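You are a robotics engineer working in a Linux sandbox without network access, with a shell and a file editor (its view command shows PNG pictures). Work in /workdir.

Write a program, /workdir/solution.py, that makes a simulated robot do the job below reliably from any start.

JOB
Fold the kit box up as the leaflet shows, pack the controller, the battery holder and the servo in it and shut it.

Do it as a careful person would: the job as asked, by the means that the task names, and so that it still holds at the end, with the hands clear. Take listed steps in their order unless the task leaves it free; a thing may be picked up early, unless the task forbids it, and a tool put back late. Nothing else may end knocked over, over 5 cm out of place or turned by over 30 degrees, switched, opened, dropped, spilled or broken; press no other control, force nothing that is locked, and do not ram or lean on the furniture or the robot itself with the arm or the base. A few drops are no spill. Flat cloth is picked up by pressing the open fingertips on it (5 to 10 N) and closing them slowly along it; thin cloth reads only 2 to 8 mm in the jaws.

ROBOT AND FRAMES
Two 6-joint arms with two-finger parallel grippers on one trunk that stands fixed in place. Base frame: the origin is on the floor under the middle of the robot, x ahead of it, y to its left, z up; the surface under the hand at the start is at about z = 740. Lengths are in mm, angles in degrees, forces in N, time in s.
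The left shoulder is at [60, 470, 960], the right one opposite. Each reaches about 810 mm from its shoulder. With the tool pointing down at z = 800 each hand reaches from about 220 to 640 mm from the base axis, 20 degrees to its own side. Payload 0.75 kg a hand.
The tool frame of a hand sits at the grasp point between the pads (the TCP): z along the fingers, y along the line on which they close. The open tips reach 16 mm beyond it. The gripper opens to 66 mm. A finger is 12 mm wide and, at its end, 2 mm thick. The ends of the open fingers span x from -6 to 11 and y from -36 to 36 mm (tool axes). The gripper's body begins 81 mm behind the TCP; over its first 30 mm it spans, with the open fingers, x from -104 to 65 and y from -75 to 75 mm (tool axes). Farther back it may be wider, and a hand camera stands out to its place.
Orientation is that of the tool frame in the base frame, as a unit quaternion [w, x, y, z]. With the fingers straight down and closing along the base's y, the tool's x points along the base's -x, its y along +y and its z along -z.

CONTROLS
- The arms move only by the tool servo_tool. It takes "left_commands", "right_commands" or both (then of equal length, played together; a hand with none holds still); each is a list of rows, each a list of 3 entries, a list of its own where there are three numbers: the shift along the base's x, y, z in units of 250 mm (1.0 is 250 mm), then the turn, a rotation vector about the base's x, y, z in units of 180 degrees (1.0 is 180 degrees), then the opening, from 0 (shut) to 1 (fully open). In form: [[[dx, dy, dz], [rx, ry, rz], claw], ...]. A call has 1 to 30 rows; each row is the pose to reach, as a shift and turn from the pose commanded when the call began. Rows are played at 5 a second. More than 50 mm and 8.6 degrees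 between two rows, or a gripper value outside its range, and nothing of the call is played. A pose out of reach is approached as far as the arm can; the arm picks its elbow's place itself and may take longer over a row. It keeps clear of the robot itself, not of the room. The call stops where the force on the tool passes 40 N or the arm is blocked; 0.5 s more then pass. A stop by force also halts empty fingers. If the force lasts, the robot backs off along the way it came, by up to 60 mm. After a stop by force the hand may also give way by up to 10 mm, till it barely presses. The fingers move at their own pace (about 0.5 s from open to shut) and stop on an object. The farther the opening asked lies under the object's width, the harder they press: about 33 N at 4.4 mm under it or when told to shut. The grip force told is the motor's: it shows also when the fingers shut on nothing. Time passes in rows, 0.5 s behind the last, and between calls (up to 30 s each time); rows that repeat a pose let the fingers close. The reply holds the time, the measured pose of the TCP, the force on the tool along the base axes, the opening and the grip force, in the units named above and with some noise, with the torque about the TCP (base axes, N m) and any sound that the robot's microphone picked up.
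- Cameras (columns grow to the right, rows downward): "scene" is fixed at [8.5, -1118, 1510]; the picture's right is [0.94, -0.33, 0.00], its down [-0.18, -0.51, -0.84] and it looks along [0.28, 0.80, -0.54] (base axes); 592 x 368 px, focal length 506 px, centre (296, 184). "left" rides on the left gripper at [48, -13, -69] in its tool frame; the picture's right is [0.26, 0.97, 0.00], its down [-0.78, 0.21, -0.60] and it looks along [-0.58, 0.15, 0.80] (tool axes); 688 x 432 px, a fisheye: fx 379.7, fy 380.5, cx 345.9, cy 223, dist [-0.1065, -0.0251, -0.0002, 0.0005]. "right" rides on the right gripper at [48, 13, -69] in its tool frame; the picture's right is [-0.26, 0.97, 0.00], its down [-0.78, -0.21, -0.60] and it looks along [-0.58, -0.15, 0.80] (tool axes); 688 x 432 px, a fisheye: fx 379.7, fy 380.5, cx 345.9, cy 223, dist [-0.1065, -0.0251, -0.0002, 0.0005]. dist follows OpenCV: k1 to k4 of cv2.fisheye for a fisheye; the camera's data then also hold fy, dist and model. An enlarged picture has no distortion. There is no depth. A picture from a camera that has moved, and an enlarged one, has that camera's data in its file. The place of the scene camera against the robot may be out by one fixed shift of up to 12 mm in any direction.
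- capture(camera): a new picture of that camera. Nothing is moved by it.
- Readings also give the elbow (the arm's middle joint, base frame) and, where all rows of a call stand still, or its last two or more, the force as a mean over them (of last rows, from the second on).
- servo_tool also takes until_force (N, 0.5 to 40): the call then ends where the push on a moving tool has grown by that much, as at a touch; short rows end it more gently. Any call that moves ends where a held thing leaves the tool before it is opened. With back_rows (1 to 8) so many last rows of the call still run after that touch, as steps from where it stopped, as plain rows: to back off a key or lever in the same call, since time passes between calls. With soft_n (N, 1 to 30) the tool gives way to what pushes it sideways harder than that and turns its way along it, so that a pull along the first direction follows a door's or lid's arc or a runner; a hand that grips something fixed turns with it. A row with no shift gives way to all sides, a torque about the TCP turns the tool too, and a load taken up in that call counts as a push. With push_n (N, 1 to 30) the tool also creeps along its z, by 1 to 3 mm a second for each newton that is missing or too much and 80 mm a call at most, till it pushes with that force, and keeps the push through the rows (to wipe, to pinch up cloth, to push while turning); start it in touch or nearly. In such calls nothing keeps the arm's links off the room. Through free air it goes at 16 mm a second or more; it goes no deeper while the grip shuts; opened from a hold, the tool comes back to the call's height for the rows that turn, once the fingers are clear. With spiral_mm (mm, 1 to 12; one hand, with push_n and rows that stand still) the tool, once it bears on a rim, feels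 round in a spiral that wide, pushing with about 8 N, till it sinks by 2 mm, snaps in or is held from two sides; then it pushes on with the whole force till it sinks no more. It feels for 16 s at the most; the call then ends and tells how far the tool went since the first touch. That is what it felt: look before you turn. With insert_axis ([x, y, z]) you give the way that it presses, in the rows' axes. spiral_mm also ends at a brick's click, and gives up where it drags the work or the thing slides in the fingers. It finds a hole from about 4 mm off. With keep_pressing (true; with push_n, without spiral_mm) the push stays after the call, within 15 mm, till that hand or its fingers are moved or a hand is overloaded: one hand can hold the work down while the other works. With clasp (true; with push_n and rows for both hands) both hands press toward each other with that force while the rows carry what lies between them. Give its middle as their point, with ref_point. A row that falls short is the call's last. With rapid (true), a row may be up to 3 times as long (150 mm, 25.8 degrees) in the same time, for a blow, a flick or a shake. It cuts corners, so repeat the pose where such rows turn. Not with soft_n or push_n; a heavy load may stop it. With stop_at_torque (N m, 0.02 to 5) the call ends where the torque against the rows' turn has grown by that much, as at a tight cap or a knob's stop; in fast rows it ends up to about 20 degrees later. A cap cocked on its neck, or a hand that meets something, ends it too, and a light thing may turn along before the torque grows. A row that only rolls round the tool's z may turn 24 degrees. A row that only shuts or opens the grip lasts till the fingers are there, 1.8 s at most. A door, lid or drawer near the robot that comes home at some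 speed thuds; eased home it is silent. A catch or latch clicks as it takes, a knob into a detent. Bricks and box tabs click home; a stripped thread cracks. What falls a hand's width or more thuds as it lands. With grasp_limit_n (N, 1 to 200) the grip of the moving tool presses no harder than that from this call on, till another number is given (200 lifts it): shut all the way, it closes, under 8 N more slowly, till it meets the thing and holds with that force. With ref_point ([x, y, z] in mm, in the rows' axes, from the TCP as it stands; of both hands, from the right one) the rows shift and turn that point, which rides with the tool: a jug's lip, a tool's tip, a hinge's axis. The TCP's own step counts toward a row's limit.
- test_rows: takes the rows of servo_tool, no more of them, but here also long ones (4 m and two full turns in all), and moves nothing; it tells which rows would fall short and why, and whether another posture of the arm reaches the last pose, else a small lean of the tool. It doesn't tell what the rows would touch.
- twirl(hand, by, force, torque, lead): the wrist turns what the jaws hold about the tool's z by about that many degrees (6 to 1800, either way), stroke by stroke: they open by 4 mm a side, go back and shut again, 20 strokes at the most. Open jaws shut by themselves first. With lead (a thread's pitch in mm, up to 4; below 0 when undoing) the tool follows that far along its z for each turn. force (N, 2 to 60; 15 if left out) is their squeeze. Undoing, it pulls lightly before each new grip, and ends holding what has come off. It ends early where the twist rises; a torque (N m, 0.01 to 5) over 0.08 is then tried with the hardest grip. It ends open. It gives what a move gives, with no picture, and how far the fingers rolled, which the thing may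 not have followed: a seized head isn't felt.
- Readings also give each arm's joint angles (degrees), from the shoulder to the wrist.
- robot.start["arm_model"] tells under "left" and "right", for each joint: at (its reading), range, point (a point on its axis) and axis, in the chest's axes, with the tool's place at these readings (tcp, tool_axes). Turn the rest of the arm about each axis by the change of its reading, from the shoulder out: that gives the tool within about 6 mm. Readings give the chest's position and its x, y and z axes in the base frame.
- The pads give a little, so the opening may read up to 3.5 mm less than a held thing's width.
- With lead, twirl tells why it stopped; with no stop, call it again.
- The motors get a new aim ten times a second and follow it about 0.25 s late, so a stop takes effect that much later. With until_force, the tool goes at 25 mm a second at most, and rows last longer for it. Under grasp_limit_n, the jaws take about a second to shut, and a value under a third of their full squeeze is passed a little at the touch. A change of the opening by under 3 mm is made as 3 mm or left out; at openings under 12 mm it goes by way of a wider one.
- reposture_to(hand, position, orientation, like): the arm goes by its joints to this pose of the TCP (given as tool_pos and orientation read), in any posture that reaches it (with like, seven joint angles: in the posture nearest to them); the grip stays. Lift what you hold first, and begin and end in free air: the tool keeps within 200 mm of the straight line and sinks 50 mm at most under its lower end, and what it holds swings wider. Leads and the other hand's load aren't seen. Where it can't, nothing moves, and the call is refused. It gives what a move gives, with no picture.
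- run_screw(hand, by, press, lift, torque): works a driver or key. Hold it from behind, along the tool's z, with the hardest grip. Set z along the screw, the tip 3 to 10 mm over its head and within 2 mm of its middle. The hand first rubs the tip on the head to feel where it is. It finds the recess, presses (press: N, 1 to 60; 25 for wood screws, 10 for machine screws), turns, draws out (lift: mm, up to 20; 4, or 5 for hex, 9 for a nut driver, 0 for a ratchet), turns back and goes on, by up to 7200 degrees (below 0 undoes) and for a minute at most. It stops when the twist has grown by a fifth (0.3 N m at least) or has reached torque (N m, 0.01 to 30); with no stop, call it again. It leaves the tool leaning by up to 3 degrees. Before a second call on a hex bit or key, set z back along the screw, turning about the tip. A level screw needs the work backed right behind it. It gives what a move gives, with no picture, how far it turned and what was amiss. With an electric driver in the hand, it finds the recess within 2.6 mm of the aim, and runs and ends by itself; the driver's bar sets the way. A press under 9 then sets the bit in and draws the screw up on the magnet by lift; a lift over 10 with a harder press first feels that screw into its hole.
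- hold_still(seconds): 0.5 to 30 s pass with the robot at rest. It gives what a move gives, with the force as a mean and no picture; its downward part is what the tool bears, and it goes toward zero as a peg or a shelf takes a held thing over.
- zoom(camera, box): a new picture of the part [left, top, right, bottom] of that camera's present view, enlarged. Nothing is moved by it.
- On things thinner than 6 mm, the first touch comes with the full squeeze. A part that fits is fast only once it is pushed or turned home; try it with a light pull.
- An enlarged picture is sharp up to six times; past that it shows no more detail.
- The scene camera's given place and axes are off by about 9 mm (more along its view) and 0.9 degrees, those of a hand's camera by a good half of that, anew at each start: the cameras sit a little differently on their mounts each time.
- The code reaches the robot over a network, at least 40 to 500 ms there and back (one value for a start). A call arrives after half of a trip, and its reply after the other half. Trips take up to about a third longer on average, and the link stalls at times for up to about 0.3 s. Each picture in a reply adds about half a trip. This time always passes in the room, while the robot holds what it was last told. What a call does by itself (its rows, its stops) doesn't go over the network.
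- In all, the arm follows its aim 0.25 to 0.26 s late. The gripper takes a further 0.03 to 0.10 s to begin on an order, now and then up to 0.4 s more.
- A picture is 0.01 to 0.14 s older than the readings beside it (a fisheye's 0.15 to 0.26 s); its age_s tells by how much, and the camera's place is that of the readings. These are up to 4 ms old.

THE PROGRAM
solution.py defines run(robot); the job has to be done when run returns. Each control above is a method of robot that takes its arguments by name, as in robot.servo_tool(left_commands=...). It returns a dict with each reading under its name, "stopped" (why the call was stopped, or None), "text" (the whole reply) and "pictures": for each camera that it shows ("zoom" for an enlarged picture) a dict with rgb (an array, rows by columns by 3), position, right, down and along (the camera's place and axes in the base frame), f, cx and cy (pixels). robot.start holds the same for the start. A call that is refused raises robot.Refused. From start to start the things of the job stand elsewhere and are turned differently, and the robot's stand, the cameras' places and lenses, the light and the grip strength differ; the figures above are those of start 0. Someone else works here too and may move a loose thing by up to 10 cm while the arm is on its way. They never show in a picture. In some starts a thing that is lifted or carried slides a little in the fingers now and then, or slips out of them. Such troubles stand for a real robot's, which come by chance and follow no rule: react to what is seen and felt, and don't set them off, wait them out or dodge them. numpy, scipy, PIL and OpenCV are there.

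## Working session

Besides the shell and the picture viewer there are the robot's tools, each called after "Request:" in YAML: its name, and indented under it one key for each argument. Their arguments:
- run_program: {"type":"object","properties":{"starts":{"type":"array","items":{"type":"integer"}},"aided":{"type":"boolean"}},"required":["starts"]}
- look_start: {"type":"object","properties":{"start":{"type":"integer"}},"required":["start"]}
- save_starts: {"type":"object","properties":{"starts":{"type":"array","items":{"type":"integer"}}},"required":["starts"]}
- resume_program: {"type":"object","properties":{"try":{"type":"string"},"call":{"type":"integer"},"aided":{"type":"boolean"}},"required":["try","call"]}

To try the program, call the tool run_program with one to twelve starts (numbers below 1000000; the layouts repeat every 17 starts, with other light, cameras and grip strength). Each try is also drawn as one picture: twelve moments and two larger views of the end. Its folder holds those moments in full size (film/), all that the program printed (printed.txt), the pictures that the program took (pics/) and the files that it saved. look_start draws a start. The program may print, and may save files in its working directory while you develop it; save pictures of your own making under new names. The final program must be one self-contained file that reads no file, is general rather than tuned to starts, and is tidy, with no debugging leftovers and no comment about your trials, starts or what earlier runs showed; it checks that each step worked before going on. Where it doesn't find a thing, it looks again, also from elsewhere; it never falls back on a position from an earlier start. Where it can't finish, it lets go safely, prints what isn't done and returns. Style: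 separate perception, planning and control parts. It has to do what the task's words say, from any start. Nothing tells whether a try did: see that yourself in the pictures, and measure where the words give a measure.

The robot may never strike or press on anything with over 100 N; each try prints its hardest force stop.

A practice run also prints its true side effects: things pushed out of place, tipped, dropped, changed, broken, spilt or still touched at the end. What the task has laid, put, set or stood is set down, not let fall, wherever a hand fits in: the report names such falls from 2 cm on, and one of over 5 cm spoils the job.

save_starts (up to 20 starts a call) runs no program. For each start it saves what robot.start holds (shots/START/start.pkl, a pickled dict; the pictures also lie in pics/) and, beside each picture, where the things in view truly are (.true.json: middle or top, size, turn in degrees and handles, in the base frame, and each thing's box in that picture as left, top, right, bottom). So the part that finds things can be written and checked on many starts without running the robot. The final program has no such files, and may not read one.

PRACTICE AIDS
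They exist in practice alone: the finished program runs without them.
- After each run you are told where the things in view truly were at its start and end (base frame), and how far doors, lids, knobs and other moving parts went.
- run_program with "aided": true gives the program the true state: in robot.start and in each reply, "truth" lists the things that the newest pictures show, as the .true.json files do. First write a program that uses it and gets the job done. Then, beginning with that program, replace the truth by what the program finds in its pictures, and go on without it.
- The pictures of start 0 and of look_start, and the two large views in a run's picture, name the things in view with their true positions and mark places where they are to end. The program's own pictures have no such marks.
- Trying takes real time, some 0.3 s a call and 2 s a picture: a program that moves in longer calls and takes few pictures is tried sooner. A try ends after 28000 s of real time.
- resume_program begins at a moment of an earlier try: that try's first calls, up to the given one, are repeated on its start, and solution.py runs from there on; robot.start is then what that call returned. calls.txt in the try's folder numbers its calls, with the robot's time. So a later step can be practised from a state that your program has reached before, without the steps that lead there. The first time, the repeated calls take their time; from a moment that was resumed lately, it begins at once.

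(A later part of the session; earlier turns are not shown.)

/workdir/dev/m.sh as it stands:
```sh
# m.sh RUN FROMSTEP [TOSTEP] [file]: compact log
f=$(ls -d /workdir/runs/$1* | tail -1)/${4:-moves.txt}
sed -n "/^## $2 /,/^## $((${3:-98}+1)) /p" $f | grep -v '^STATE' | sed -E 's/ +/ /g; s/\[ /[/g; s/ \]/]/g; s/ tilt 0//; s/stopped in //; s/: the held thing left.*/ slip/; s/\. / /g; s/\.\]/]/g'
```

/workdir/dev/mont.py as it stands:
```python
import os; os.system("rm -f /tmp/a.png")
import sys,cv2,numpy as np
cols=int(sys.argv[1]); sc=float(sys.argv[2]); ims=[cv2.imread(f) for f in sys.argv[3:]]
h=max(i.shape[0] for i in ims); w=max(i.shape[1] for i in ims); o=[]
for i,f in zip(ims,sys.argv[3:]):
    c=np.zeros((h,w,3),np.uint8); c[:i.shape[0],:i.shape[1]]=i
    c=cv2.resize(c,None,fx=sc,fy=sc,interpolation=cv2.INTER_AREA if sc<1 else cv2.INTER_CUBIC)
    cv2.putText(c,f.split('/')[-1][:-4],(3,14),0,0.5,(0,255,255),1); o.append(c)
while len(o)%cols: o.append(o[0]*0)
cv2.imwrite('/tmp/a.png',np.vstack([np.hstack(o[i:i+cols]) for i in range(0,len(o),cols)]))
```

Request:
run_program:
  starts: [140,141,142,143,144,145,146,147]
  aided: true

```text
start 140: the program ran to its end; ended at 521 s after 207 calls; force stops 1, the hardest at 48 N; side effects: none; picture: runs/089_start140/film.png
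truly, at the start (base frame, mm): kit box middle [364.0, -172.0, 741.0], turned -146.0 degrees; controller middle [549.0, 128.0, 750.0], turned 94.0 degrees; kit box inside top [365.0, -173.0, 743.0], turned -146.0 degrees; battery holder middle [304.0, 231.0, 750.0], turned -88.0 degrees; servo middle [428.0, 54.0, 750.0], turned -2.0 degrees; kit box left side middle [461.0, -106.0, 741.0], turned to 0.0 degrees (shut 90.0, open 0.0); kit box front wall middle [301.0, -79.0, 741.0], turned to -0.0 degrees (shut 90.0, open 0.0); kit box back wall middle [427.0, -265.0, 741.0], turned to -0.0 degrees (shut 90.0, open 0.0); kit box right side middle [267.0, -237.0, 741.0], turned to 0.0 degrees (shut 90.0, open 0.0); kit box wall top middle [285.0, -55.0, 741.0], turned to -0.0 degrees (shut 90.0, open 0.0); kit box left back ear middle [523.0, -199.0, 741.0], turned to 0.0 degrees (shut 90.0, open 0.0); kit box left front ear middle [398.0, -13.0, 741.0], turned to -0.0 degrees (shut 90.0, open 0.0); kit box inner wall middle [269.0, -31.0, 741.0], turned to -0.0 degrees (shut 90.0, open 0.0); kit box right back ear middle [329.0, -330.0, 741.0], turned to 0.0 degrees (shut 90.0, open 0.0); kit box right front ear middle [204.0, -144.0, 741.0], turned to -0.0 degrees (shut 90.0, open 0.0); kit box lid middle [487.0, -353.0, 741.0], turned to 0.0 degrees (shut 90.0, open 0.0)
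truly, at the end (base frame, mm): kit box wall top middle [392.0, 53.0, 793.0], turned to 84.5 degrees (shut 90.0, open 0.0); kit box lid flap middle [391.0, 45.0, 769.0], turned to 86.6 degrees (shut 90.0, open 0.0); kit box inner wall middle [391.0, 49.0, 768.0], turned to 94.7 degrees (shut 90.0, open 0.0); kit box front wall middle [392.0, 56.0, 767.0], turned to 89.5 degrees (shut 90.0, open 0.0); kit box lid middle [380.0, -37.0, 791.0], turned to 93.2 degrees (shut 90.0, open 0.0); kit box right lid wing middle [295.0, -23.0, 771.0], turned to 92.2 degrees (shut 90.0, open 0.0); kit box right side middle [290.0, -18.0, 767.0], turned to 89.8 degrees (shut 90.0, open 0.0); kit box left side middle [471.0, -41.0, 767.0], turned to 91.2 degrees (shut 90.0, open 0.0); kit box back wall middle [370.0, -117.0, 767.0], turned to 87.6 degrees (shut 90.0, open 0.0); leaflet middle [758.0, -208.0, 873.0], turned -88.0 degrees
truly, parts that move: kit box left side turns from 90 (shut) to 0 (open) degrees: 0 at the start, 0 to 158.1 on the way, 91.2 at the end; kit box front wall turns from 90 (shut) to 0 (open) degrees: -0 at the start, -0.1 to 90.5 on the way, 89.5 at the end; kit box back wall turns from 90 (shut) to 0 (open) degrees: -0 at the start, -0.1 to 87.6 on the way, 87.6 at the end; kit box right side turns from 90 (shut) to 0 (open) degrees: 0 at the start, 0 to 151.7 on the way, 89.8 at the end; kit box wall top turns from 90 (shut) to 0 (open) degrees: -0 at the start, -0 to 97.7 on the way, 84.5 at the end; kit box left back ear turns from 90 (shut) to 0 (open) degrees: 0 at the start, -65.9 to 155.5 on the way, 90.4 at the end; kit box left front ear turns from 90 (shut) to 0 (open) degrees: -0 at the start, -69.1 to 147.6 on the way, 89.6 at the end;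 kit box inner wall turns from 90 (shut) to 0 (open) degrees: -0 at the start, -0 to 104.2 on the way, 94.7 at the end
Could not raise one side: stopped in row 2 (right hand): the force on the tool passed its limit at 48 N (the readings are from after the stop); the commanded pose is now the measured one.

start 141: the program ran to its end; ended at 490 s after 209 calls; force stops 0; side effects: none; picture: runs/089_start141/film.png
truly, at the start (base frame, mm): kit box middle [400.0, -238.0, 741.0], turned 151.0 degrees; controller middle [506.0, -9.0, 750.0], turned -158.0 degrees; kit box inside top [400.0, -239.0, 743.0], turned 151.0 degrees; battery holder middle [338.0, 175.0, 750.0], turned -144.0 degrees; servo middle [453.0, 95.0, 750.0], turned -125.0 degrees; kit box right side middle [298.0, -181.0, 741.0], turned to 0.0 degrees (shut 90.0, open 0.0); kit box right front ear middle [352.0, -83.0, 741.0], turned to -0.0 degrees (shut 90.0, open 0.0); kit box front wall middle [454.0, -139.0, 741.0], turned to -0.0 degrees (shut 90.0, open 0.0); kit box wall top middle [468.0, -114.0, 741.0], turned to -0.0 degrees (shut 90.0, open 0.0); kit box right back ear middle [244.0, -280.0, 741.0], turned to 0.0 degrees (shut 90.0, open 0.0); kit box inner wall middle [482.0, -89.0, 741.0], turned to -0.0 degrees (shut 90.0, open 0.0); kit box back wall middle [346.0, -336.0, 741.0], turned to -0.0 degrees (shut 90.0, open 0.0); kit box left side middle [503.0, -294.0, 741.0], turned to 0.0 degrees (shut 90.0, open 0.0); kit box left front ear middle [557.0, -195.0, 741.0], turned to -0.0 degrees (shut 90.0, open 0.0); kit box right lid wing middle [200.0, -382.0, 741.0], turned to 0.0 degrees (shut 90.0, open 0.0); kit box left back ear middle [449.0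, -392.0, 741.0], turned to 0.0 degrees (shut 90.0, open 0.0)
truly, at the end (base frame, mm): kit box wall top middle [389.0, 52.0, 792.0], turned to 90.6 degrees (shut 90.0, open 0.0); kit box lid flap middle [387.0, 43.0, 776.0], turned to 88.6 degrees (shut 90.0, open 0.0); kit box front wall middle [389.0, 55.0, 767.0], turned to 89.4 degrees (shut 90.0, open 0.0); kit box lid middle [376.0, -38.0, 795.0], turned to 90.8 degrees (shut 90.0, open 0.0); kit box right lid wing middle [291.0, -22.0, 775.0], turned to 92.4 degrees (shut 90.0, open 0.0); kit box right side middle [286.0, -18.0, 767.0], turned to 89.4 degrees (shut 90.0, open 0.0); kit box left side middle [467.0, -44.0, 767.0], turned to 91.1 degrees (shut 90.0, open 0.0); kit box back wall middle [365.0, -118.0, 767.0], turned to 87.4 degrees (shut 90.0, open 0.0); leaflet middle [750.0, -339.0, 873.0], turned -96.0 degrees
truly, parts that move: kit box right side turns from 90 (shut) to 0 (open) degrees: 0 at the start, 0 to 149.5 on the way, 89.4 at the end; kit box right front ear turns from 90 (shut) to 0 (open) degrees: -0 at the start, -39.5 to 149 on the way, 89.6 at the end; kit box front wall turns from 90 (shut) to 0 (open) degrees: -0 at the start, -0.1 to 90.5 on the way, 89.4 at the end; kit box wall top turns from 90 (shut) to 0 (open) degrees: -0 at the start, -0 to 97.6 on the way, 90.6 at the end; kit box right back ear turns from 90 (shut) to 0 (open) degrees: 0 at the start, -39.5 to 155.7 on the way, 89.9 at the end; kit box inner wall turns from 90 (shut) to 0 (open) degrees: -0 at the start, -0 to 101.8 on the way, 88.6 at the end; kit box back wall turns from 90 (shut) to 0 (open) degrees: -0 at the start, -0.6 to 87.4 on the way, 87.4 at the end; kit box left side turns from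 90 (shut) to 0 (open) degrees: 0 at the start, -0.2 to 158.4 on the way, 91.1 at the end

start 142: the program ran to its end; ended at 591 s after 316 calls; force stops 0; side effects: kit battery was dropped, not set down; battery holder was let fall 5 cm into its place; servo was let fall 5 cm into its place; picture: runs/089_start142/film.png
truly, at the start (base frame, mm): kit box middle [341.0, -151.0, 741.0], turned 161.0 degrees; controller middle [565.0, 149.0, 750.0], turned 47.0 degrees; kit box inside top [340.0, -153.0, 743.0], turned 161.0 degrees; battery holder middle [375.0, 138.0, 750.0], turned 76.0 degrees; servo middle [282.0, 304.0, 750.0], turned 141.0 degrees; kit box front wall middle [377.0, -45.0, 741.0], turned to -0.0 degrees (shut 90.0, open 0.0); kit box right side middle [230.0, -113.0, 741.0], turned to 0.0 degrees (shut 90.0, open 0.0); kit box wall top middle [387.0, -18.0, 741.0], turned to -0.0 degrees (shut 90.0, open 0.0); kit box right front ear middle [267.0, -7.0, 741.0], turned to -0.0 degrees (shut 90.0, open 0.0); kit box left side middle [451.0, -190.0, 741.0], turned to 0.0 degrees (shut 90.0, open 0.0); kit box back wall middle [304.0, -257.0, 741.0], turned to -0.0 degrees (shut 90.0, open 0.0); kit box inner wall middle [396.0, 9.0, 741.0], turned to -0.0 degrees (shut 90.0, open 0.0); kit box left front ear middle [488.0, -83.0, 741.0], turned to -0.0 degrees (shut 90.0, open 0.0); kit box right back ear middle [193.0, -219.0, 741.0], turned to 0.0 degrees (shut 90.0, open 0.0); kit box left back ear middle [415.0, -295.0, 741.0], turned to 0.0 degrees (shut 90.0, open 0.0); kit box lid middle [269.0, -358.0, 741.0], turned to -0.0 degrees (shut 90.0, open 0.0)
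truly, at the end (base frame, mm): kit box middle [402.0, 87.0, 741.0], turned 177.0 degrees; controller middle [508.0, 266.0, 750.0], turned 49.0 degrees; kit box inside top [402.0, 85.0, 743.0], turned 177.0 degrees; battery holder middle [365.0, 116.0, 753.0], turned -4.0 degrees; servo middle [298.0, 292.0, 761.0], turned 129.0 degrees; kit box wall top middle [407.0, 170.0, 793.0], turned to 87.5 degrees (shut 90.0, open 0.0); kit box right side middle [310.0, 93.0, 767.0], turned to 89.1 degrees (shut 90.0, open 0.0); kit box right front ear middle [344.0, 174.0, 767.0], turned to 89.6 degrees (shut 90.0, open 0.0); kit box inner wall middle [407.0, 167.0, 768.0], turned to 91.7 degrees (shut 90.0, open 0.0); kit box lid flap middle [384.0, -216.0, 767.0], turned to 81.1 degrees (shut 90.0, open 0.0); kit box front wall middle [407.0, 174.0, 767.0], turned to 89.4 degrees (shut 90.0, open 0.0); kit box right back ear middle [334.0, 7.0, 767.0], turned to 89.0 degrees (shut 90.0, open 0.0); kit box left side middle [493.0, 82.0, 767.0], turned to 90.0 degrees (shut 90.0, open 0.0); kit box left back ear middle [460.0, 0.0, 767.0], turned to 89.7 degrees (shut 90.0, open 0.0); kit box back wall middle [395.0, -25.0, 743.0], turned to 2.8 degrees (shut 90.0, open 0.0); kit box right lid wing middle [303.0, -130.0, 765.0], turned to 92.8 degrees (shut 90.0, open 0.0)
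truly, parts that move: kit box front wall turns from 90 (shut) to 0 (open) degrees: -0 at the start, -0.1 to 90.5 on the way, 89.4 at the end; kit box right side turns from 90 (shut) to 0 (open) degrees: 0 at the start, 0 to 149.6 on the way, 89.1 at the end; kit box wall top turns from 90 (shut) to 0 (open) degrees: -0 at the start, -0 to 97.5 on the way, 87.5 at the end; kit box right front ear turns from 90 (shut) to 0 (open) degrees: -0 at the start, -39.7 to 151.9 on the way, 89.6 at the end; kit box left side turns from 90 (shut) to 0 (open) degrees: 0 at the start, 0 to 155.2 on the way, 90 at the end; kit box back wall turns from 90 (shut) to 0 (open) degrees: -0 at the start, -0.6 to 31.5 on the way, 2.8 at the end; kit box inner wall turns from 90 (shut) to 0 (open) degrees: -0 at the start, -0 to 102.4 on the way, 91.7 at the end; kit box left front ear turns from 90 (shut) to 0 (open) degrees: -0 at the start, -58.6 to 147 on the way, 89.6 at the end
Could not get the controller out of the way: stopped in row 7 (left hand): the held thing left the tool; the commanded pose is now the measured one.
Could not pack the battery holder: stopped in row 10 (left hand): the held thing left the tool; the commanded pose is now the measured one.
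Could not pack the servo: stopped in row 6 (left hand): the held thing left the tool; the commanded pose is now the measured one.
Could not pack the servo: the left arm cannot reach.
Could not pack the servo: the left arm cannot reach.
Could not pack the servo: the left arm cannot reach.
Could not pack the servo: the left arm cannot reach.

start 143: the program ran to its end; ended at 588 s after 266 calls; force stops 2, the hardest at 40 N; side effects: none; picture: runs/089_start143/film.png
truly, at the start (base frame, mm): kit box middle [351.0, -104.0, 741.0], turned 157.0 degrees; controller middle [344.0, 179.0, 750.0], turned 138.0 degrees; kit box inside top [351.0, -106.0, 743.0], turned 157.0 degrees; battery holder middle [517.0, 268.0, 750.0], turned -95.0 degrees; servo middle [356.0, 290.0, 750.0], turned -73.0 degrees; kit box back wall middle [307.0, -207.0, 741.0], turned to -0.0 degrees (shut 90.0, open 0.0); kit box right side middle [244.0, -58.0, 741.0], turned to 0.0 degrees (shut 90.0, open 0.0); kit box inner wall middle [419.0, 52.0, 741.0], turned to -0.0 degrees (shut 90.0, open 0.0); kit box front wall middle [396.0, -1.0, 741.0], turned to -0.0 degrees (shut 90.0, open 0.0); kit box left side middle [459.0, -151.0, 741.0], turned to 0.0 degrees (shut 90.0, open 0.0); kit box right back ear middle [200.0, -160.0, 741.0], turned to 0.0 degrees (shut 90.0, open 0.0); kit box wall top middle [407.0, 26.0, 741.0], turned to -0.0 degrees (shut 90.0, open 0.0); kit box left back ear middle [414.0, -253.0, 741.0], turned to 0.0 degrees (shut 90.0, open 0.0); kit box right front ear middle [289.0, 46.0, 741.0], turned to -0.0 degrees (shut 90.0, open 0.0); kit box left front ear middle [503.0, -47.0, 741.0], turned to -0.0 degrees (shut 90.0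, open 0.0); kit box lid middle [264.0, -305.0, 741.0], turned to 0.0 degrees (shut 90.0, open 0.0)
truly, at the end (base frame, mm): kit box wall top middle [389.0, 54.0, 793.0], turned to 89.1 degrees (shut 90.0, open 0.0); kit box lid flap middle [388.0, 46.0, 773.0], turned to 87.7 degrees (shut 90.0, open 0.0); kit box front wall middle [389.0, 57.0, 767.0], turned to 89.4 degrees (shut 90.0, open 0.0); kit box lid middle [378.0, -36.0, 793.0], turned to 91.9 degrees (shut 90.0, open 0.0); kit box right lid wing middle [293.0, -22.0, 774.0], turned to 92.7 degrees (shut 90.0, open 0.0); kit box right side middle [288.0, -18.0, 767.0], turned to 89.4 degrees (shut 90.0, open 0.0); kit box left side middle [469.0, -40.0, 767.0], turned to 91.4 degrees (shut 90.0, open 0.0); kit box back wall middle [368.0, -116.0, 767.0], turned to 87.5 degrees (shut 90.0, open 0.0); leaflet middle [640.0, -37.0, 873.0], turned -81.0 degrees
truly, parts that move: kit box back wall turns from 90 (shut) to 0 (open) degrees: -0 at the start, -0.2 to 87.5 on the way, 87.5 at the end; kit box right side turns from 90 (shut) to 0 (open) degrees: 0 at the start, 0 to 148.3 on the way, 89.4 at the end; kit box inner wall turns from 90 (shut) to 0 (open) degrees: -0 at the start, -0 to 100.3 on the way, 90.1 at the end; kit box front wall turns from 90 (shut) to 0 (open) degrees: -0 at the start, -0 to 90.5 on the way, 89.4 at the end; kit box left side turns from 90 (shut) to 0 (open) degrees: 0 at the start, -0.1 to 158.7 on the way, 91.4 at the end; kit box right back ear turns from 90 (shut) to 0 (open) degrees: 0 at the start, -34.3 to 153.7 on the way, 89.2 at the end; kit box wall top turns from 90 (shut) to 0 (open) degrees: -0 at the start, -0 to 96.8 on the way, 89.1 at the end;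 kit box left back ear turns from 90 (shut) to 0 (open) degrees: 0 at the start, -66.3 to 154.1 on the way, 89.5 at the end
Could not raise one side: it has slipped out of the fingers.
Could not raise one side: the fingers get no hold of the ear.
Could not raise one side: it lies flat again.
Could not pack the battery holder: stopped in row 4 (left hand): the held thing left the tool; the commanded pose is now the measured one.
Could not pack the battery holder: stopped in row 3 (left hand): the held thing left the tool; the commanded pose is now the measured one.

start 144: the program ran to its end; ended at 515 s after 227 calls; force stops 0; side effects: none; picture: runs/089_start144/film.png
truly, at the start (base frame, mm): kit box middle [362.0, -173.0, 741.0], turned 147.0 degrees; controller middle [447.0, 92.0, 750.0], turned 21.0 degrees; kit box inside top [361.0, -174.0, 743.0], turned 147.0 degrees; battery holder middle [294.0, 80.0, 750.0], turned -84.0 degrees; servo middle [460.0, 180.0, 750.0], turned -112.0 degrees; kit box back wall middle [301.0, -267.0, 741.0], turned to -0.0 degrees (shut 90.0, open 0.0); kit box left side middle [460.0, -236.0, 741.0], turned to 0.0 degrees (shut 90.0, open 0.0); kit box front wall middle [422.0, -78.0, 741.0], turned to -0.0 degrees (shut 90.0, open 0.0); kit box right side middle [263.0, -110.0, 741.0], turned to 0.0 degrees (shut 90.0, open 0.0); kit box left back ear middle [400.0, -330.0, 741.0], turned to 0.0 degrees (shut 90.0, open 0.0); kit box right front ear middle [324.0, -15.0, 741.0], turned to -0.0 degrees (shut 90.0, open 0.0); kit box wall top middle [438.0, -54.0, 741.0], turned to -0.0 degrees (shut 90.0, open 0.0); kit box right back ear middle [203.0, -204.0, 741.0], turned to 0.0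 degrees (shut 90.0, open 0.0); kit box left front ear middle [521.0, -141.0, 741.0], turned to -0.0 degrees (shut 90.0, open 0.0); kit box inner wall middle [453.0, -30.0, 741.0], turned to -0.0 degrees (shut 90.0, open 0.0); kit box lid middle [243.0, -358.0, 741.0], turned to 0.0 degrees (shut 90.0, open 0.0)
truly, at the end (base frame, mm): kit box wall top middle [390.0, 45.0, 793.0], turned to 87.2 degrees (shut 90.0, open 0.0); kit box lid flap middle [388.0, 37.0, 772.0], turned to 87.5 degrees (shut 90.0, open 0.0); kit box inner wall middle [389.0, 42.0, 768.0], turned to 91.9 degrees (shut 90.0, open 0.0); kit box front wall middle [390.0, 49.0, 767.0], turned to 89.4 degrees (shut 90.0, open 0.0); kit box lid middle [376.0, -44.0, 793.0], turned to 92.1 degrees (shut 90.0, open 0.0); kit box right lid wing middle [291.0, -28.0, 773.0], turned to 92.5 degrees (shut 90.0, open 0.0); kit box right side middle [286.0, -23.0, 767.0], turned to 89.3 degrees (shut 90.0, open 0.0); kit box left side middle [467.0, -51.0, 767.0], turned to 91.3 degrees (shut 90.0, open 0.0); kit box back wall middle [363.0, -124.0, 767.0], turned to 87.5 degrees (shut 90.0, open 0.0); leaflet middle [647.0, -317.0, 873.0], turned -92.0 degrees
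truly, parts that move: kit box back wall turns from 90 (shut) to 0 (open) degrees: -0 at the start, -0.8 to 87.5 on the way, 87.5 at the end; kit box left side turns from 90 (shut) to 0 (open) degrees: 0 at the start, -0.2 to 158.4 on the way, 91.3 at the end; kit box front wall turns from 90 (shut) to 0 (open) degrees: -0 at the start, -0.1 to 90.5 on the way, 89.4 at the end; kit box right side turns from 90 (shut) to 0 (open) degrees: 0 at the start, 0 to 150.2 on the way, 89.3 at the end; kit box left back ear turns from 90 (shut) to 0 (open) degrees: 0 at the start, -66.5 to 154.6 on the way, 89.6 at the end; kit box right front ear turns from 90 (shut) to 0 (open) degrees: -0 at the start, -42.3 to 147.2 on the way, 89.6 at the end; kit box wall top turns from 90 (shut) to 0 (open) degrees: -0 at the start, -0 to 97.9 on the way, 87.2 at the end; kit box right back ear turns from 90 (shut) to 0 (open) degrees: 0 at the start, -42.2 to 155.2 on the way, 90.1 at the end
Could not raise the other side: it lies flat again.
Could not pack the servo: stopped in row 5 (left hand): the held thing left the tool; the commanded pose is now the measured one.

start 145: the program ran to its end; ended at 508 s after 204 calls; force stops 1, the hardest at 40 N; side effects: none; picture: runs/089_start145/film.png
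truly, at the start (base frame, mm): kit box middle [403.0, -67.0, 741.0], turned 149.0 degrees; controller middle [574.0, 138.0, 750.0], turned -57.0 degrees; kit box inside top [402.0, -69.0, 743.0], turned 149.0 degrees; battery holder middle [306.0, 254.0, 750.0], turned 123.0 degrees; servo middle [540.0, 282.0, 750.0], turned 123.0 degrees; kit box back wall middle [345.0, -164.0, 741.0], turned to -0.0 degrees (shut 90.0, open 0.0); kit box right side middle [302.0, -7.0, 741.0], turned to 0.0 degrees (shut 90.0, open 0.0); kit box right back ear middle [245.0, -103.0, 741.0], turned to 0.0 degrees (shut 90.0, open 0.0); kit box front wall middle [460.0, 29.0, 741.0], turned to -0.0 degrees (shut 90.0, open 0.0); kit box left side middle [503.0, -127.0, 741.0], turned to 0.0 degrees (shut 90.0, open 0.0); kit box left back ear middle [446.0, -223.0, 741.0], turned to 0.0 degrees (shut 90.0, open 0.0); kit box right front ear middle [360.0, 89.0, 741.0], turned to -0.0 degrees (shut 90.0, open 0.0); kit box lid middle [290.0, -255.0, 741.0], turned to -0.0 degrees (shut 90.0, open 0.0); kit box wall top middle [475.0, 54.0, 741.0], turned to -0.0 degrees (shut 90.0, open 0.0); kit box right lid wing middle [197.0, -204.0, 741.0], turned to 0.0 degrees (shut 90.0, open 0.0); kit box inner wall middle [490.0, 78.0, 741.0], turned to -0.0 degrees (shut 90.0, open 0.0)
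truly, at the end (base frame, mm): kit box wall top middle [393.0, 60.0, 793.0], turned to 86.2 degrees (shut 90.0, open 0.0); kit box lid flap middle [391.0, 52.0, 770.0], turned to 87.0 degrees (shut 90.0, open 0.0); kit box inner wall middle [392.0, 57.0, 768.0], turned to 93.0 degrees (shut 90.0, open 0.0); kit box front wall middle [393.0, 64.0, 767.0], turned to 89.5 degrees (shut 90.0, open 0.0); kit box lid middle [381.0, -30.0, 792.0], turned to 92.8 degrees (shut 90.0, open 0.0); kit box right lid wing middle [296.0, -16.0, 772.0], turned to 92.7 degrees (shut 90.0, open 0.0); kit box right side middle [291.0, -11.0, 767.0], turned to 89.6 degrees (shut 90.0, open 0.0); kit box left lid wing middle [467.0, -37.0, 772.0], turned to 92.9 degrees (shut 90.0, open 0.0); kit box left side middle [472.0, -34.0, 767.0], turned to 91.3 degrees (shut 90.0, open 0.0); kit box back wall middle [371.0, -110.0, 767.0], turned to 87.6 degrees (shut 90.0, open 0.0); leaflet middle [785.0, -214.0, 873.0], turned -90.0 degrees
truly, parts that move: kit box back wall turns from 90 (shut) to 0 (open) degrees: -0 at the start, -0.7 to 87.6 on the way, 87.6 at the end; kit box right side turns from 90 (shut) to 0 (open) degrees: 0 at the start, -0.1 to 150.4 on the way, 89.6 at the end; kit box right back ear turns from 90 (shut) to 0 (open) degrees: 0 at the start, -43 to 155.6 on the way, 90.5 at the end; kit box front wall turns from 90 (shut) to 0 (open) degrees: -0 at the start, -0.1 to 90.5 on the way, 89.5 at the end; kit box left side turns from 90 (shut) to 0 (open) degrees: 0 at the start, -0.3 to 158.1 on the way, 91.3 at the end; kit box left back ear turns from 90 (shut) to 0 (open) degrees: 0 at the start, -65.6 to 156.2 on the way, 90.8 at the end; kit box right front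 ear turns from 90 (shut) to 0 (open) degrees: -0 at the start, -43.1 to 145.7 on the way, 89.6 at the end; kit box lid turns from 90 (shut) to 0 (open) degrees: -0 at the start, -4.5 to 92.8 on the way, 92.8 at the end
Could not fold up the near wing: it leans outwards.

start 146: the program ran to its end; ended at 473 s after 180 calls; force stops 0; side effects: none; picture: runs/089_start146/film.png
truly, at the start (base frame, mm): kit box middle [354.0, 13.0, 741.0], turned 163.0 degrees; controller middle [519.0, 284.0, 750.0], turned -27.0 degrees; kit box inside top [353.0, 12.0, 743.0], turned 163.0 degrees; battery holder middle [499.0, 377.0, 750.0], turned 13.0 degrees; servo middle [282.0, 243.0, 750.0], turned -48.0 degrees; kit box back wall middle [321.0, -94.0, 741.0], turned to -0.0 degrees (shut 90.0, open 0.0); kit box left side middle [466.0, -21.0, 741.0], turned to 0.0 degrees (shut 90.0, open 0.0); kit box left back ear middle [434.0, -128.0, 741.0], turned to 0.0 degrees (shut 90.0, open 0.0); kit box right side middle [241.0, 47.0, 741.0], turned to 0.0 degrees (shut 90.0, open 0.0); kit box right back ear middle [209.0, -60.0, 741.0], turned to 0.0 degrees (shut 90.0, open 0.0); kit box front wall middle [386.0, 121.0, 741.0], turned to -0.0 degrees (shut 90.0, open 0.0); kit box lid middle [291.0, -197.0, 741.0], turned to 0.0 degrees (shut 90.0, open 0.0); kit box wall top middle [394.0, 148.0, 741.0], turned to -0.0 degrees (shut 90.0, open 0.0); kit box left front ear middle [498.0, 87.0, 741.0], turned to -0.0 degrees (shut 90.0, open 0.0); kit box left lid wing middle [392.0, -231.0, 741.0], turned to 0.0 degrees (shut 90.0, open 0.0); kit box right front ear middle [274.0, 155.0, 741.0], turned to -0.0 degrees (shut 90.0, open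 0.0)
truly, at the end (base frame, mm): kit box wall top middle [392.0, 55.0, 793.0], turned to 89.0 degrees (shut 90.0, open 0.0); kit box lid flap middle [391.0, 47.0, 770.0], turned to 86.9 degrees (shut 90.0, open 0.0); kit box inner wall middle [392.0, 51.0, 768.0], turned to 90.2 degrees (shut 90.0, open 0.0); kit box front wall middle [393.0, 58.0, 767.0], turned to 89.4 degrees (shut 90.0, open 0.0); kit box lid middle [382.0, -35.0, 792.0], turned to 92.8 degrees (shut 90.0, open 0.0); kit box right lid wing middle [296.0, -22.0, 772.0], turned to 92.3 degrees (shut 90.0, open 0.0); kit box right side middle [291.0, -17.0, 767.0], turned to 89.6 degrees (shut 90.0, open 0.0); kit box left side middle [473.0, -39.0, 767.0], turned to 91.1 degrees (shut 90.0, open 0.0); kit box back wall middle [372.0, -115.0, 767.0], turned to 87.6 degrees (shut 90.0, open 0.0); leaflet middle [666.0, -9.0, 873.0], turned -93.0 degrees
truly, parts that move: kit box back wall turns from 90 (shut) to 0 (open) degrees: -0 at the start, -0.5 to 87.6 on the way, 87.6 at the end; kit box left side turns from 90 (shut) to 0 (open) degrees: 0 at the start, 0 to 158 on the way, 91.1 at the end; kit box left back ear turns from 90 (shut) to 0 (open) degrees: 0 at the start, -66.1 to 157.1 on the way, 91.5 at the end; kit box right side turns from 90 (shut) to 0 (open) degrees: 0 at the start, -0.1 to 150 on the way, 89.6 at the end; kit box right back ear turns from 90 (shut) to 0 (open) degrees: 0 at the start, -41.5 to 154.3 on the way, 89.8 at the end; kit box front wall turns from 90 (shut) to 0 (open) degrees: -0 at the start, -0.1 to 90.5 on the way, 89.4 at the end; kit box lid turns from 90 (shut) to 0 (open) degrees: 0 at the start, -4.9 to 92.8 on the way, 92.8 at the end; kit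 box wall top turns from 90 (shut) to 0 (open) degrees: -0 at the start, -0 to 98.2 on the way, 89 at the end

start 147: the program ran to its end; ended at 622 s after 310 calls; force stops 0; side effects: none; picture: runs/089_start147/film.png
truly, at the start (base frame, mm): kit box middle [368.0, -283.0, 741.0], turned 158.0 degrees; controller middle [323.0, 151.0, 750.0], turned -121.0 degrees; kit box inside top [367.0, -285.0, 743.0], turned 158.0 degrees; battery holder middle [472.0, 67.0, 750.0], turned 7.0 degrees; servo middle [306.0, -27.0, 750.0], turned -60.0 degrees; kit box left side middle [476.0, -328.0, 741.0], turned to 0.0 degrees (shut 90.0, open 0.0); kit box left back ear middle [434.0, -431.0, 741.0], turned to 0.0 degrees (shut 90.0, open 0.0); kit box left front ear middle [519.0, -223.0, 741.0], turned to -0.0 degrees (shut 90.0, open 0.0); leaflet middle [672.0, -215.0, 873.0], turned -73.0 degrees; kit box right front ear middle [302.0, -135.0, 741.0], turned to -0.0 degrees (shut 90.0, open 0.0); kit box inner wall middle [432.0, -126.0, 741.0], turned to -0.0 degrees (shut 90.0, open 0.0); kit box back wall middle [325.0, -387.0, 741.0], turned to -0.0 degrees (shut 90.0, open 0.0); kit box wall top middle [421.0, -153.0, 741.0], turned to -0.0 degrees (shut 90.0, open 0.0); kit box front wall middle [410.0, -179.0, 741.0], turned to -0.0 degrees (shut 90.0, open 0.0); kit box left lid wing middle [383.0, -530.0, 741.0], turned to 0.0 degrees (shut 90.0, open 0.0); kit box lid middle [285.0, -486.0, 741.0], turned to 0.0 degrees (shut 90.0, open 0.0)
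truly, at the end (base frame, mm): kit box wall top middle [392.0, 56.0, 793.0], turned to 86.7 degrees (shut 90.0, open 0.0); kit box lid flap middle [391.0, 47.0, 776.0], turned to 88.6 degrees (shut 90.0, open 0.0); kit box inner wall middle [392.0, 52.0, 768.0], turned to 92.5 degrees (shut 90.0, open 0.0); kit box front wall middle [393.0, 59.0, 767.0], turned to 89.4 degrees (shut 90.0, open 0.0); kit box lid middle [381.0, -34.0, 795.0], turned to 90.8 degrees (shut 90.0, open 0.0); kit box right lid wing middle [296.0, -20.0, 775.0], turned to 92.6 degrees (shut 90.0, open 0.0); kit box right side middle [291.0, -16.0, 767.0], turned to 89.5 degrees (shut 90.0, open 0.0); kit box left side middle [472.0, -39.0, 767.0], turned to 91.0 degrees (shut 90.0, open 0.0); kit box back wall middle [371.0, -114.0, 767.0], turned to 87.4 degrees (shut 90.0, open 0.0); leaflet middle [684.0, -207.0, 873.0], turned -77.0 degrees
truly, parts that move: kit box left side turns from 90 (shut) to 0 (open) degrees: 0 at the start, 0 to 159.1 on the way, 91 at the end; kit box left back ear turns from 90 (shut) to 0 (open) degrees: 0 at the start, -69.1 to 155.5 on the way, 90.3 at the end; kit box left front ear turns from 90 (shut) to 0 (open) degrees: -0 at the start, -72.3 to 148.1 on the way, 89.6 at the end; kit box right front ear turns from 90 (shut) to 0 (open) degrees: -0 at the start, -37.2 to 148.4 on the way, 89.6 at the end; kit box inner wall turns from 90 (shut) to 0 (open) degrees: -0 at the start, -0 to 103.3 on the way, 92.5 at the end; kit box back wall turns from 90 (shut) to 0 (open) degrees: -0 at the start, -0.3 to 87.4 on the way, 87.4 at the end; kit box wall top turns from 90 (shut) to 0 (open) degrees: -0 at the start, -0 to 96.8 on the way, 86.7 at the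 end; kit box front wall turns from 90 (shut) to 0 (open) degrees: -0 at the start, -0.1 to 90.5 on the way, 89.4 at the end
Could not get the servo out of the way: stopped in row 4 (left hand): the held thing left the tool; the commanded pose is now the measured one.
Could not get the servo out of the way: it is not where it was.
Could not get the controller out of the way: it is not where it was.
Could not raise one side: it lies flat again.
Could not pack the servo: it is not where it was.
Could not pack the servo: it is not where it was.
Could not pack the servo: it is not where it was.
```

```bash
cd /workdir; sh dev/m.sh 089_start142 15 16 | cut -c1-150 | grep -v ' r~' | head -75
```

```text
## 15 pack the battery holder
 154 t384 l [1 213 30] e [-0.4 0.6 -1] F [10 -11 -9] w8.5 33N
 155 t386 l [0 83 69] e [0.4 0.1 -1.8] F [1 -1 -9] w30.3 0N
 156 t388 l~ [-66 86 109] e [-0.8 0.6 -0.5] F [1 -2 -9] w66.0 0N
[157] look l ok 101 0.74 [400.7 85.9 -4] T402,84,-3 back=2 nw=87/93
 158 t391 l~ [-29 198 82] e [0.2 -0.4 1.3] F [11 -6 -5] w66.0 0N
[159] scan batt[378 267 75]/380,267,76 serv[287 312 50]/282,304,51 cont[504 268 48]/508,266,49
 160 t395 l [-34 178 6] e [1.3 -0.7 -0] F [-2 1 6] w39.4 19N
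 !! 161 row 10 (left hand) slip
 161 t398 l~ [-35 29 37] e [0 0 0] F [-4 3 -1] w4.8 0N
 162 t399 l [-37 30 48] e [-1.8 1.5 -4.5] F [0 1 -8] w25.2 0N
 163 t400 l [-39 30 58] e [-2.5 0.3 -4.8] F [1 0 -9] w44.9 0N
 164 t402 l [-40 30 93] e [-1.8 0.8 -5.1] F [2 -1 -8] w64.9 0N
 165 t405 l~ [-38 23 168] e [-0.2 0.4 -1.8] F [-1 1 -8] w64.9 0N
[166] look l ok 153 0.85 [400.7 85.8 -3.8] T402,84,-3 
[167] look r ok 230 0.85 [400.5 84.8 -3.7] T402,84,-3 
 168 t408 l~ [-64 86 108] e [1.7 1.1 -1.5] F [12 -11 -3] w64.9 0N
[169] look l ok 101 0.77 [400.7 85.6 -3.8] T402,84,-3 nw=88/93
 170 t411 l~ [-178 269 170] e [-0.7 -1.4 -0.1] F [11 -7 -2] w64.9 0N
[171] scan serv[288 311 50]/282,304,51 cont[503 265 49]/508,266,49
 172 t413 l~ [-32 245 168] e [-0 -0.8 -2.3] F [-12 3 -1] w64.9 0N
[173] scan batt[372 121 0]/373,123,1 cont[504 267 48]/508,266,49
 174 t416 l~ [-47 32 83] e [-0.9 0.7 2] F [-10 12 1] w64.9 0N
[175] scan batt[376 124 0]/373,123,1 serv[289 312 50]/282,304,51
 176 t420 l [-27 37 6] e [0.5 0.2 0.5] F [0 1 6] w39.4 20N
 177 t422 l~ [-33 27 21] e [0.1 0.1 1.6] F [0 -2 5] w39.4 20N
 178 t424 l [-33 28 33] e [-0.3 1 -1.6] F [-1 1 -8] w48.6 0N
 179 t426 l~ [-48 26 83] e [0.5 -0.9 -0.4] F [12 -13 -6] w66.0 0N
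[180] scan batt[367 117 -4]/365,116,-4 serv[289 312 49]/282,304,51
## 16 pack the servo
 181 t428 l~ [-65 85 110] e [0.4 -0 0.1] F [13 -12 -4] w66.0 0N
[182] look l ok 100 0.74 [400.4 88.1 -4] T402,87,-3 
 183 t431 l~ [-134 205 82] e [1.3 1.6 0.5] F [9 -8 -5] w66.0 0N
[184] scan serv[288 313 50]/282,304,51
 185 t434 l [-128 217 5] e [-0.6 1.4 -1.3] F [-1 0 5] w39.1 19N
 !! 186 row 6 (left hand) slip
 186 t437 l~ [-57 137 71] e [0 0 0] F [2 -1 2] w0.0 19N
 187 t438 l [-59 138 82] e [-2.2 1.5 -4.2] F [0 -1 -10] w0.0 19N
 188 t440 l [-61 140 93] e [-2.5 1.4 -4.2] F [0 0 -9] w0.0 19N
 189 t441 l [-62 140 130] e [-1.1 1 -3.3] F [1 0 -9] w0.0 19N
 190 t444 l~ [-40 21 170] e [-3 1.2 -0.4] F [-12 13 -2] w66.0 0N
[191] look l ok 146 0.82 [400.7 88.4 -4.1] T402,87,-3 
[192] look r ok 231 0.86 [400.4 87.3 -4] T402,87,-3 
 193 t446 l~ [-65 85 109] e [0.4 -0 -1] F [13 -11 -4] w66.0 0N
[194] look l ok 99 0.72 [400.3 88.1 -4] T402,87,-3 
 195 t449 l~ [-175 266 169] e [2.1 -0.7 -1] F [12 -7 -2] w66.0 0N
[196] scan cont[504 265 49]/508,266,49
 197 t452 l~ [-31 241 171] e [1.1 -1.7 0.7] F [-12 4 -2] w66.0 0N
[198] scan batt[365 115 -4]/365,116,-4 cont[505 266 48]/508,266,49
 199 t454 l~ [-130 133 171] e [1 0.2 0.6] F [11 -9 -1] w66.0 0N
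[200] scan batt[369 114 -5]/365,116,-4
 201 t456 l~ [2 116 169] e [-1.5 1.3 -0.7] F [-14 7 -2] w66.0 0N
[202] scan batt[364 117 -4]/365,116,-4 cont[505 265 48]/508,266,49
 203 t459 l~ [-122 8 169] e [-0.6 -1.2 -0.5] F [-5 8 0] w66.0 0N
[204] scan batt[369 115 -5]/365,116,-4 cont[505 262 47]/508,266,49
 205 t461 l~ [8 2 172] e [0.5 -0.4 1.7] F [-17 14 -4] w66.0 0N
[206] scan cont[506 262 48]/508,266,49
 207 t464 l~ [83 192 168] e [0.4 -1.7 -1.8] F [14 -6 -1] w66.0 0N
[208] scan cont[507 267 48]/508,266,49
 209 t466 l~ [-130 345 168] e [-1.3 3.5 -2.4] F [14 -2 -2] w66.0 0N
 211 t469 l~ [-43 343 169] e [-1.1 -0.2 -0.7] F [-11 -1 -2] w66.0 0N
 213 t471 l~ [92 333 170] e [-0.8 -1.2 -0.5] F [-16 1 -3] w66.0 0N
[214] scan cont[506 271 48]/508,266,49
 215 t474 l~ [21 165 169] e [-0.5 0.7 -1] F [-10 4 -1] w66.0 0N
[216] scan batt[360 116 -4]/365,116,-4
 217 t476 l~ [148 174 172] e [-0.1 2.2 2.2] F [-24 8 -5] w66.0 0N
[218] scan cont[509 268 48]/508,266,49
 219 t478 l~ [33 8 170] e [-0.9 -2.1 -0.1] F [-17 16 -4] w66.0 0N
[220] scan batt[361 118 -4]/365,116,-4
 220 t478 l~ [33 8 170] e [-0.9 -2.1 -0.1] F [-17 16 -4] w66.0 0N
 221 t481 l~ [-37 19 168] e [0 -1.3 -1.7] F [15 -14 0] w66.0 0N
[222] look l ok 148 0.84 [400.4 88 -4.1] T402,87,-3 
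[223] look r ok 231 0.86 [400.3 87.7 -3.9] T402,87,-3 
 224 t483 l~ [-65 85 108] e [0.4 -0.5 -2.5] F [13 -11 -3] w66.0 0N
[225] look l ok 104 0.76 [400.4 88 -4.1] T402,87,-3 
```

```bash
cd /workdir && grep -E '^##|scan|slip' runs/089_start147/moves.txt | sed -E 's/ +/ /g; s/\[ /[/g' | awk '/^## (1|2|3|16) /{p=1} /^## (4|17) /{p=0} p' | cut -c1-130 | head -60; python3 dev/mont.py 3 0.6 runs/089_start142/c184_left.jpg runs/089_start142/c196_left.jpg runs/089_start142/c212_left.jpg
```

```text
## 1 get the battery holder out of the way
[14] scan cont[325 156 59]/323,151,59
[16] scan batt[468 67 7]/472,67,7
[21] scan batt[474 266 52]/477,267,52
## 2 get the servo out of the way
[23] scan serv[295 -32 30]/306,-27,30
[33] scan batt[473 271 52]/477,267,52
[35] scan batt[475 269 52]/477,267,52 cont[325 156 59]/323,151,59
[39] scan batt[475 267 52]/477,267,52
[41] scan batt[473 269 52]/477,267,52
[43] scan batt[475 266 52]/477,267,52 serv[296 -27 29]/303,-22,30
[45] scan serv[294 -26 30]/303,-22,30
[50] scan batt[472 270 51]/477,267,52
[57] scan batt[474 270 52]/477,267,52
[59] scan batt[475 268 52]/477,267,52 cont[324 155 59]/323,151,59
[61] scan serv[297 266 -15]/306,266,-15
## 3 get the controller out of the way
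[63] scan cont[321 152 59]/323,151,59
[75] scan batt[473 270 52]/477,267,52 cont[375 329 -76]/379,328,-76
## 16 pack the servo
[224] scan cont[379 328 -76]/379,328,-76
[226] scan batt[375 117 -3]/371,117,-4 cont[380 328 -76]/379,328,-76
[228] scan batt[376 115 -4]/371,117,-4 serv[299 266 -15]/306,266,-15 cont[377 325 -76]/379,328,-76
[239] scan cont[378 328 -76]/379,328,-76
[241] scan batt[374 117 -3]/371,117,-4 cont[379 328 -76]/379,328,-76
[243] scan batt[377 114 -3]/371,117,-4 serv[299 266 -16]/306,266,-15 cont[377 325 -76]/379,328,-76
[254] scan cont[378 328 -76]/379,328,-76
[256] scan batt[374 116 -3]/371,117,-4 cont[379 328 -76]/379,328,-76
[258] scan cont[376 325 -76]/379,328,-76
[260] scan batt[372 116 -3]/371,117,-4
[262] scan batt[374 115 -3]/371,117,-4 cont[377 322 -79]/379,328,-76
[270] scan serv[298 268 -16]/306,266,-15 cont[379 331 -76]/379,328,-76
[272] scan serv[298 267 -15]/306,266,-15
[277] scan serv[446 111 -4]/455,110,-4 cont[378 321 -77]/379,328,-76
```

View /tmp/a.png

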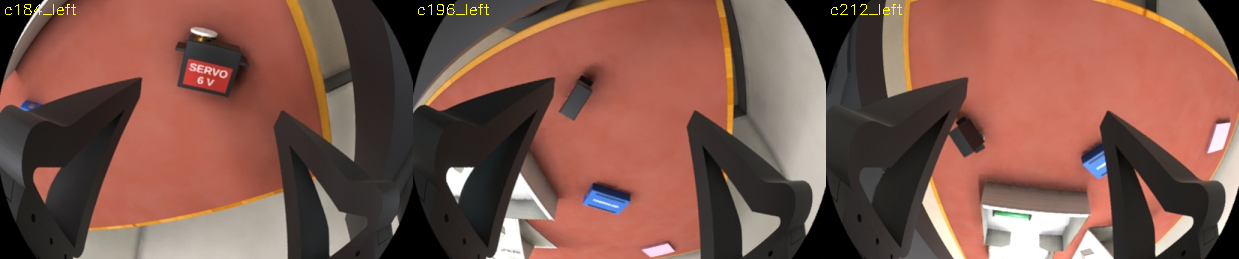

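```bash
cd /workdir && wc -l src/*.py && cat src/b_things.py
```

```text
  313 src/a_model.py
  167 src/b_perception.py
  107 src/b_things.py
  267 src/b_tracking.py
  173 src/c_control.py
  378 src/d_planning.py
  633 src/e_job.py
 2038 total


# ----------------------------------------------------------------------------------------
# Perception: the three parts, each found by a coloured mark, and the room on the table
# ----------------------------------------------------------------------------------------

def blue_case(rgb):
    return [(rgb[..., 2] > 1.25 * rgb[..., 0]) & (rgb[..., 2] > rgb[..., 0] + 18)]


def green_cells(rgb):
    return [shrunk(grown(rgb[..., 1] > 1.2 * np.maximum(rgb[..., 0], rgb[..., 2]) + 8, 8), 8)]


def red_label(rgb):
    """Red with white print on it, at several levels: only a narrow dark rim parts it from the table."""
    lit = np.where(rgb[..., 0] > 1.1 * rgb[..., 1], rgb[..., 0] - 0.4 * rgb[..., 1], 0)
    return [lit > level for level in (140, 120, 103, 88, 75, 63, 52)]


Part = namedtuple("Part", "masks level depth size on_black width")
PARTS = {"battery holder": Part(green_cells, 16, 3, (68.5, 36), False, 38),
         "servo": Part(red_label, 20, 0, (21, 33), True, 40),
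         "controller": Part(blue_case, 20, 20, (73, 49), False, 50)}


def black_share(picture, contour):
    """How much of the band round an outline is black."""
    inside = cv2.drawContours(np.zeros(picture.smooth.shape[:2], np.uint8), [contour], 0, 1, cv2.FILLED) > 0
    red = picture.smooth[..., 0]
    return (red[grown(inside, 3) & ~grown(inside, 1)] < 0.55 * np.median(red[inside])).mean()


def fit_mark(picture, camera, part, contour):
    """Misfit and place of a part, if the outline is its mark. A colour that runs down the part's
    sides to some depth widens the outline towards the camera."""
    outline = np.float32(picture.on_level(camera, contour[:, 0], part.level))
    centre, size, yaw = cv2.minAreaRect(outline)
    fits = []
    for sides, turned in ((size, yaw), (size[::-1], yaw + 90)):
        mark = on_table([*centre, turned, part.level])
        eye, excess = mark.local(camera.p), np.subtract(sides, part.size)
        widened = excess.clip(0, np.abs(eye[:2]) * part.depth / (abs(eye[2]) + part.depth))
        misfit = np.abs(excess - widened).max() / (2 + np.linalg.norm(eye) / 100)
        middle = mark.apply([*(-np.sign(eye[:2]) * widened / 2), 0])
        fits.append((misfit + (cv2.contourArea(outline) < 0.8 * np.prod(size)), (*middle[:2], wrap(turned, 180))))
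    return min(fits)


def find_part(picture, camera, part):
    """The part's place (x, y, yaw), if its whole mark shows. It is gripped across that yaw."""
    best, found = 1.0, None
    for mask in part.masks(picture.smooth):
        contours, nesting = cv2.findContours(np.uint8(mask), cv2.RETR_CCOMP, cv2.CHAIN_APPROX_NONE)
        outer = [contour for k, contour in enumerate(contours) if len(contour) >= 40 and nesting[0, k, 3] < 0]
        for contour in outer:
            misfit, place = fit_mark(picture, camera, part, contour)
            if misfit < best and (not part.on_black or black_share(picture, contour) > 0.45):
                best, found = misfit, np.array(place)
    return found


class Room:
    """What the hand cameras have shown of the table: where it is bare, and where the leaflet's
    stand, which leans away from the robot, has its foot."""

    LEAN, NEAREST_FOOT, FAR = 0.68, 440.0, 2000.0

    def __init__(self):
        self.table, self.pale = np.zeros((2, *TABLE_CELLS.shape[:2]), bool)
        self.foot = np.full(TABLE_CELLS.shape[1], self.FAR)

    @staticmethod
    def cells(points):
        cells = np.rint((np.asarray(points)[..., :2] - TABLE_CELLS[0, 0, :2]) / CELL)
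        return cells.clip(0, np.array(TABLE_CELLS.shape[:2]) - 1).astype(np.int32)

    def add_blank(self, box):
        """What lies under the flat blank is no part of the stand."""
        covered = np.zeros(self.table.shape, np.uint8)
        for panel in PANELS.values():
            cv2.fillPoly(covered, [self.cells(box.apply(panel.outline))[:, ::-1]], 1)
        self.table |= grown(covered, 1)

    def add(self, picture, camera):
        """Only bright table counts as bare: the fingers take on its colour, too."""
        view, x = top_view(picture, camera), TABLE_CELLS[..., 0]
        steep = np.linalg.norm(TABLE_CELLS - camera.p, axis=-1) < 2.4 * (camera.p[2] - TABLE_Z)
        table = steep & is_table(view)
        if table.any():
            self.table |= table & (view[..., 0] > 0.6 * np.median(view[table, 0]))
        self.pale |= steep & is_pale(view)
        stand = grown(shrunk(self.pale & ~self.table & (x > self.NEAREST_FOOT), 4), 4)
        behind_table = np.roll(shrunk(self.table, 1), 4, axis=0)
        self.foot = minimum_filter1d(median_filter(np.where(stand & behind_table, x, self.FAR).min(0), 11), 7)

    def clearance(self, points):
        """How far each point stays in front of the stand."""
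        return self.foot[self.cells(points)[..., 1]] + self.LEAN * (points[..., 2] - TABLE_Z) - points[..., 0]

    def has_shown(self, points):
        """Whether most of the table round each of the points has been seen."""
        return (cv2.blur(np.float32(self.table | self.pale), (45, 45))[tuple(self.cells(points).T)] > 0.8).all()

    def bare_spots(self, radius):
        """Points on the table with nothing but table around them."""
        return TABLE_CELLS[::4, ::4][shrunk(self.table, round(radius / CELL))[::4, ::4]]
```

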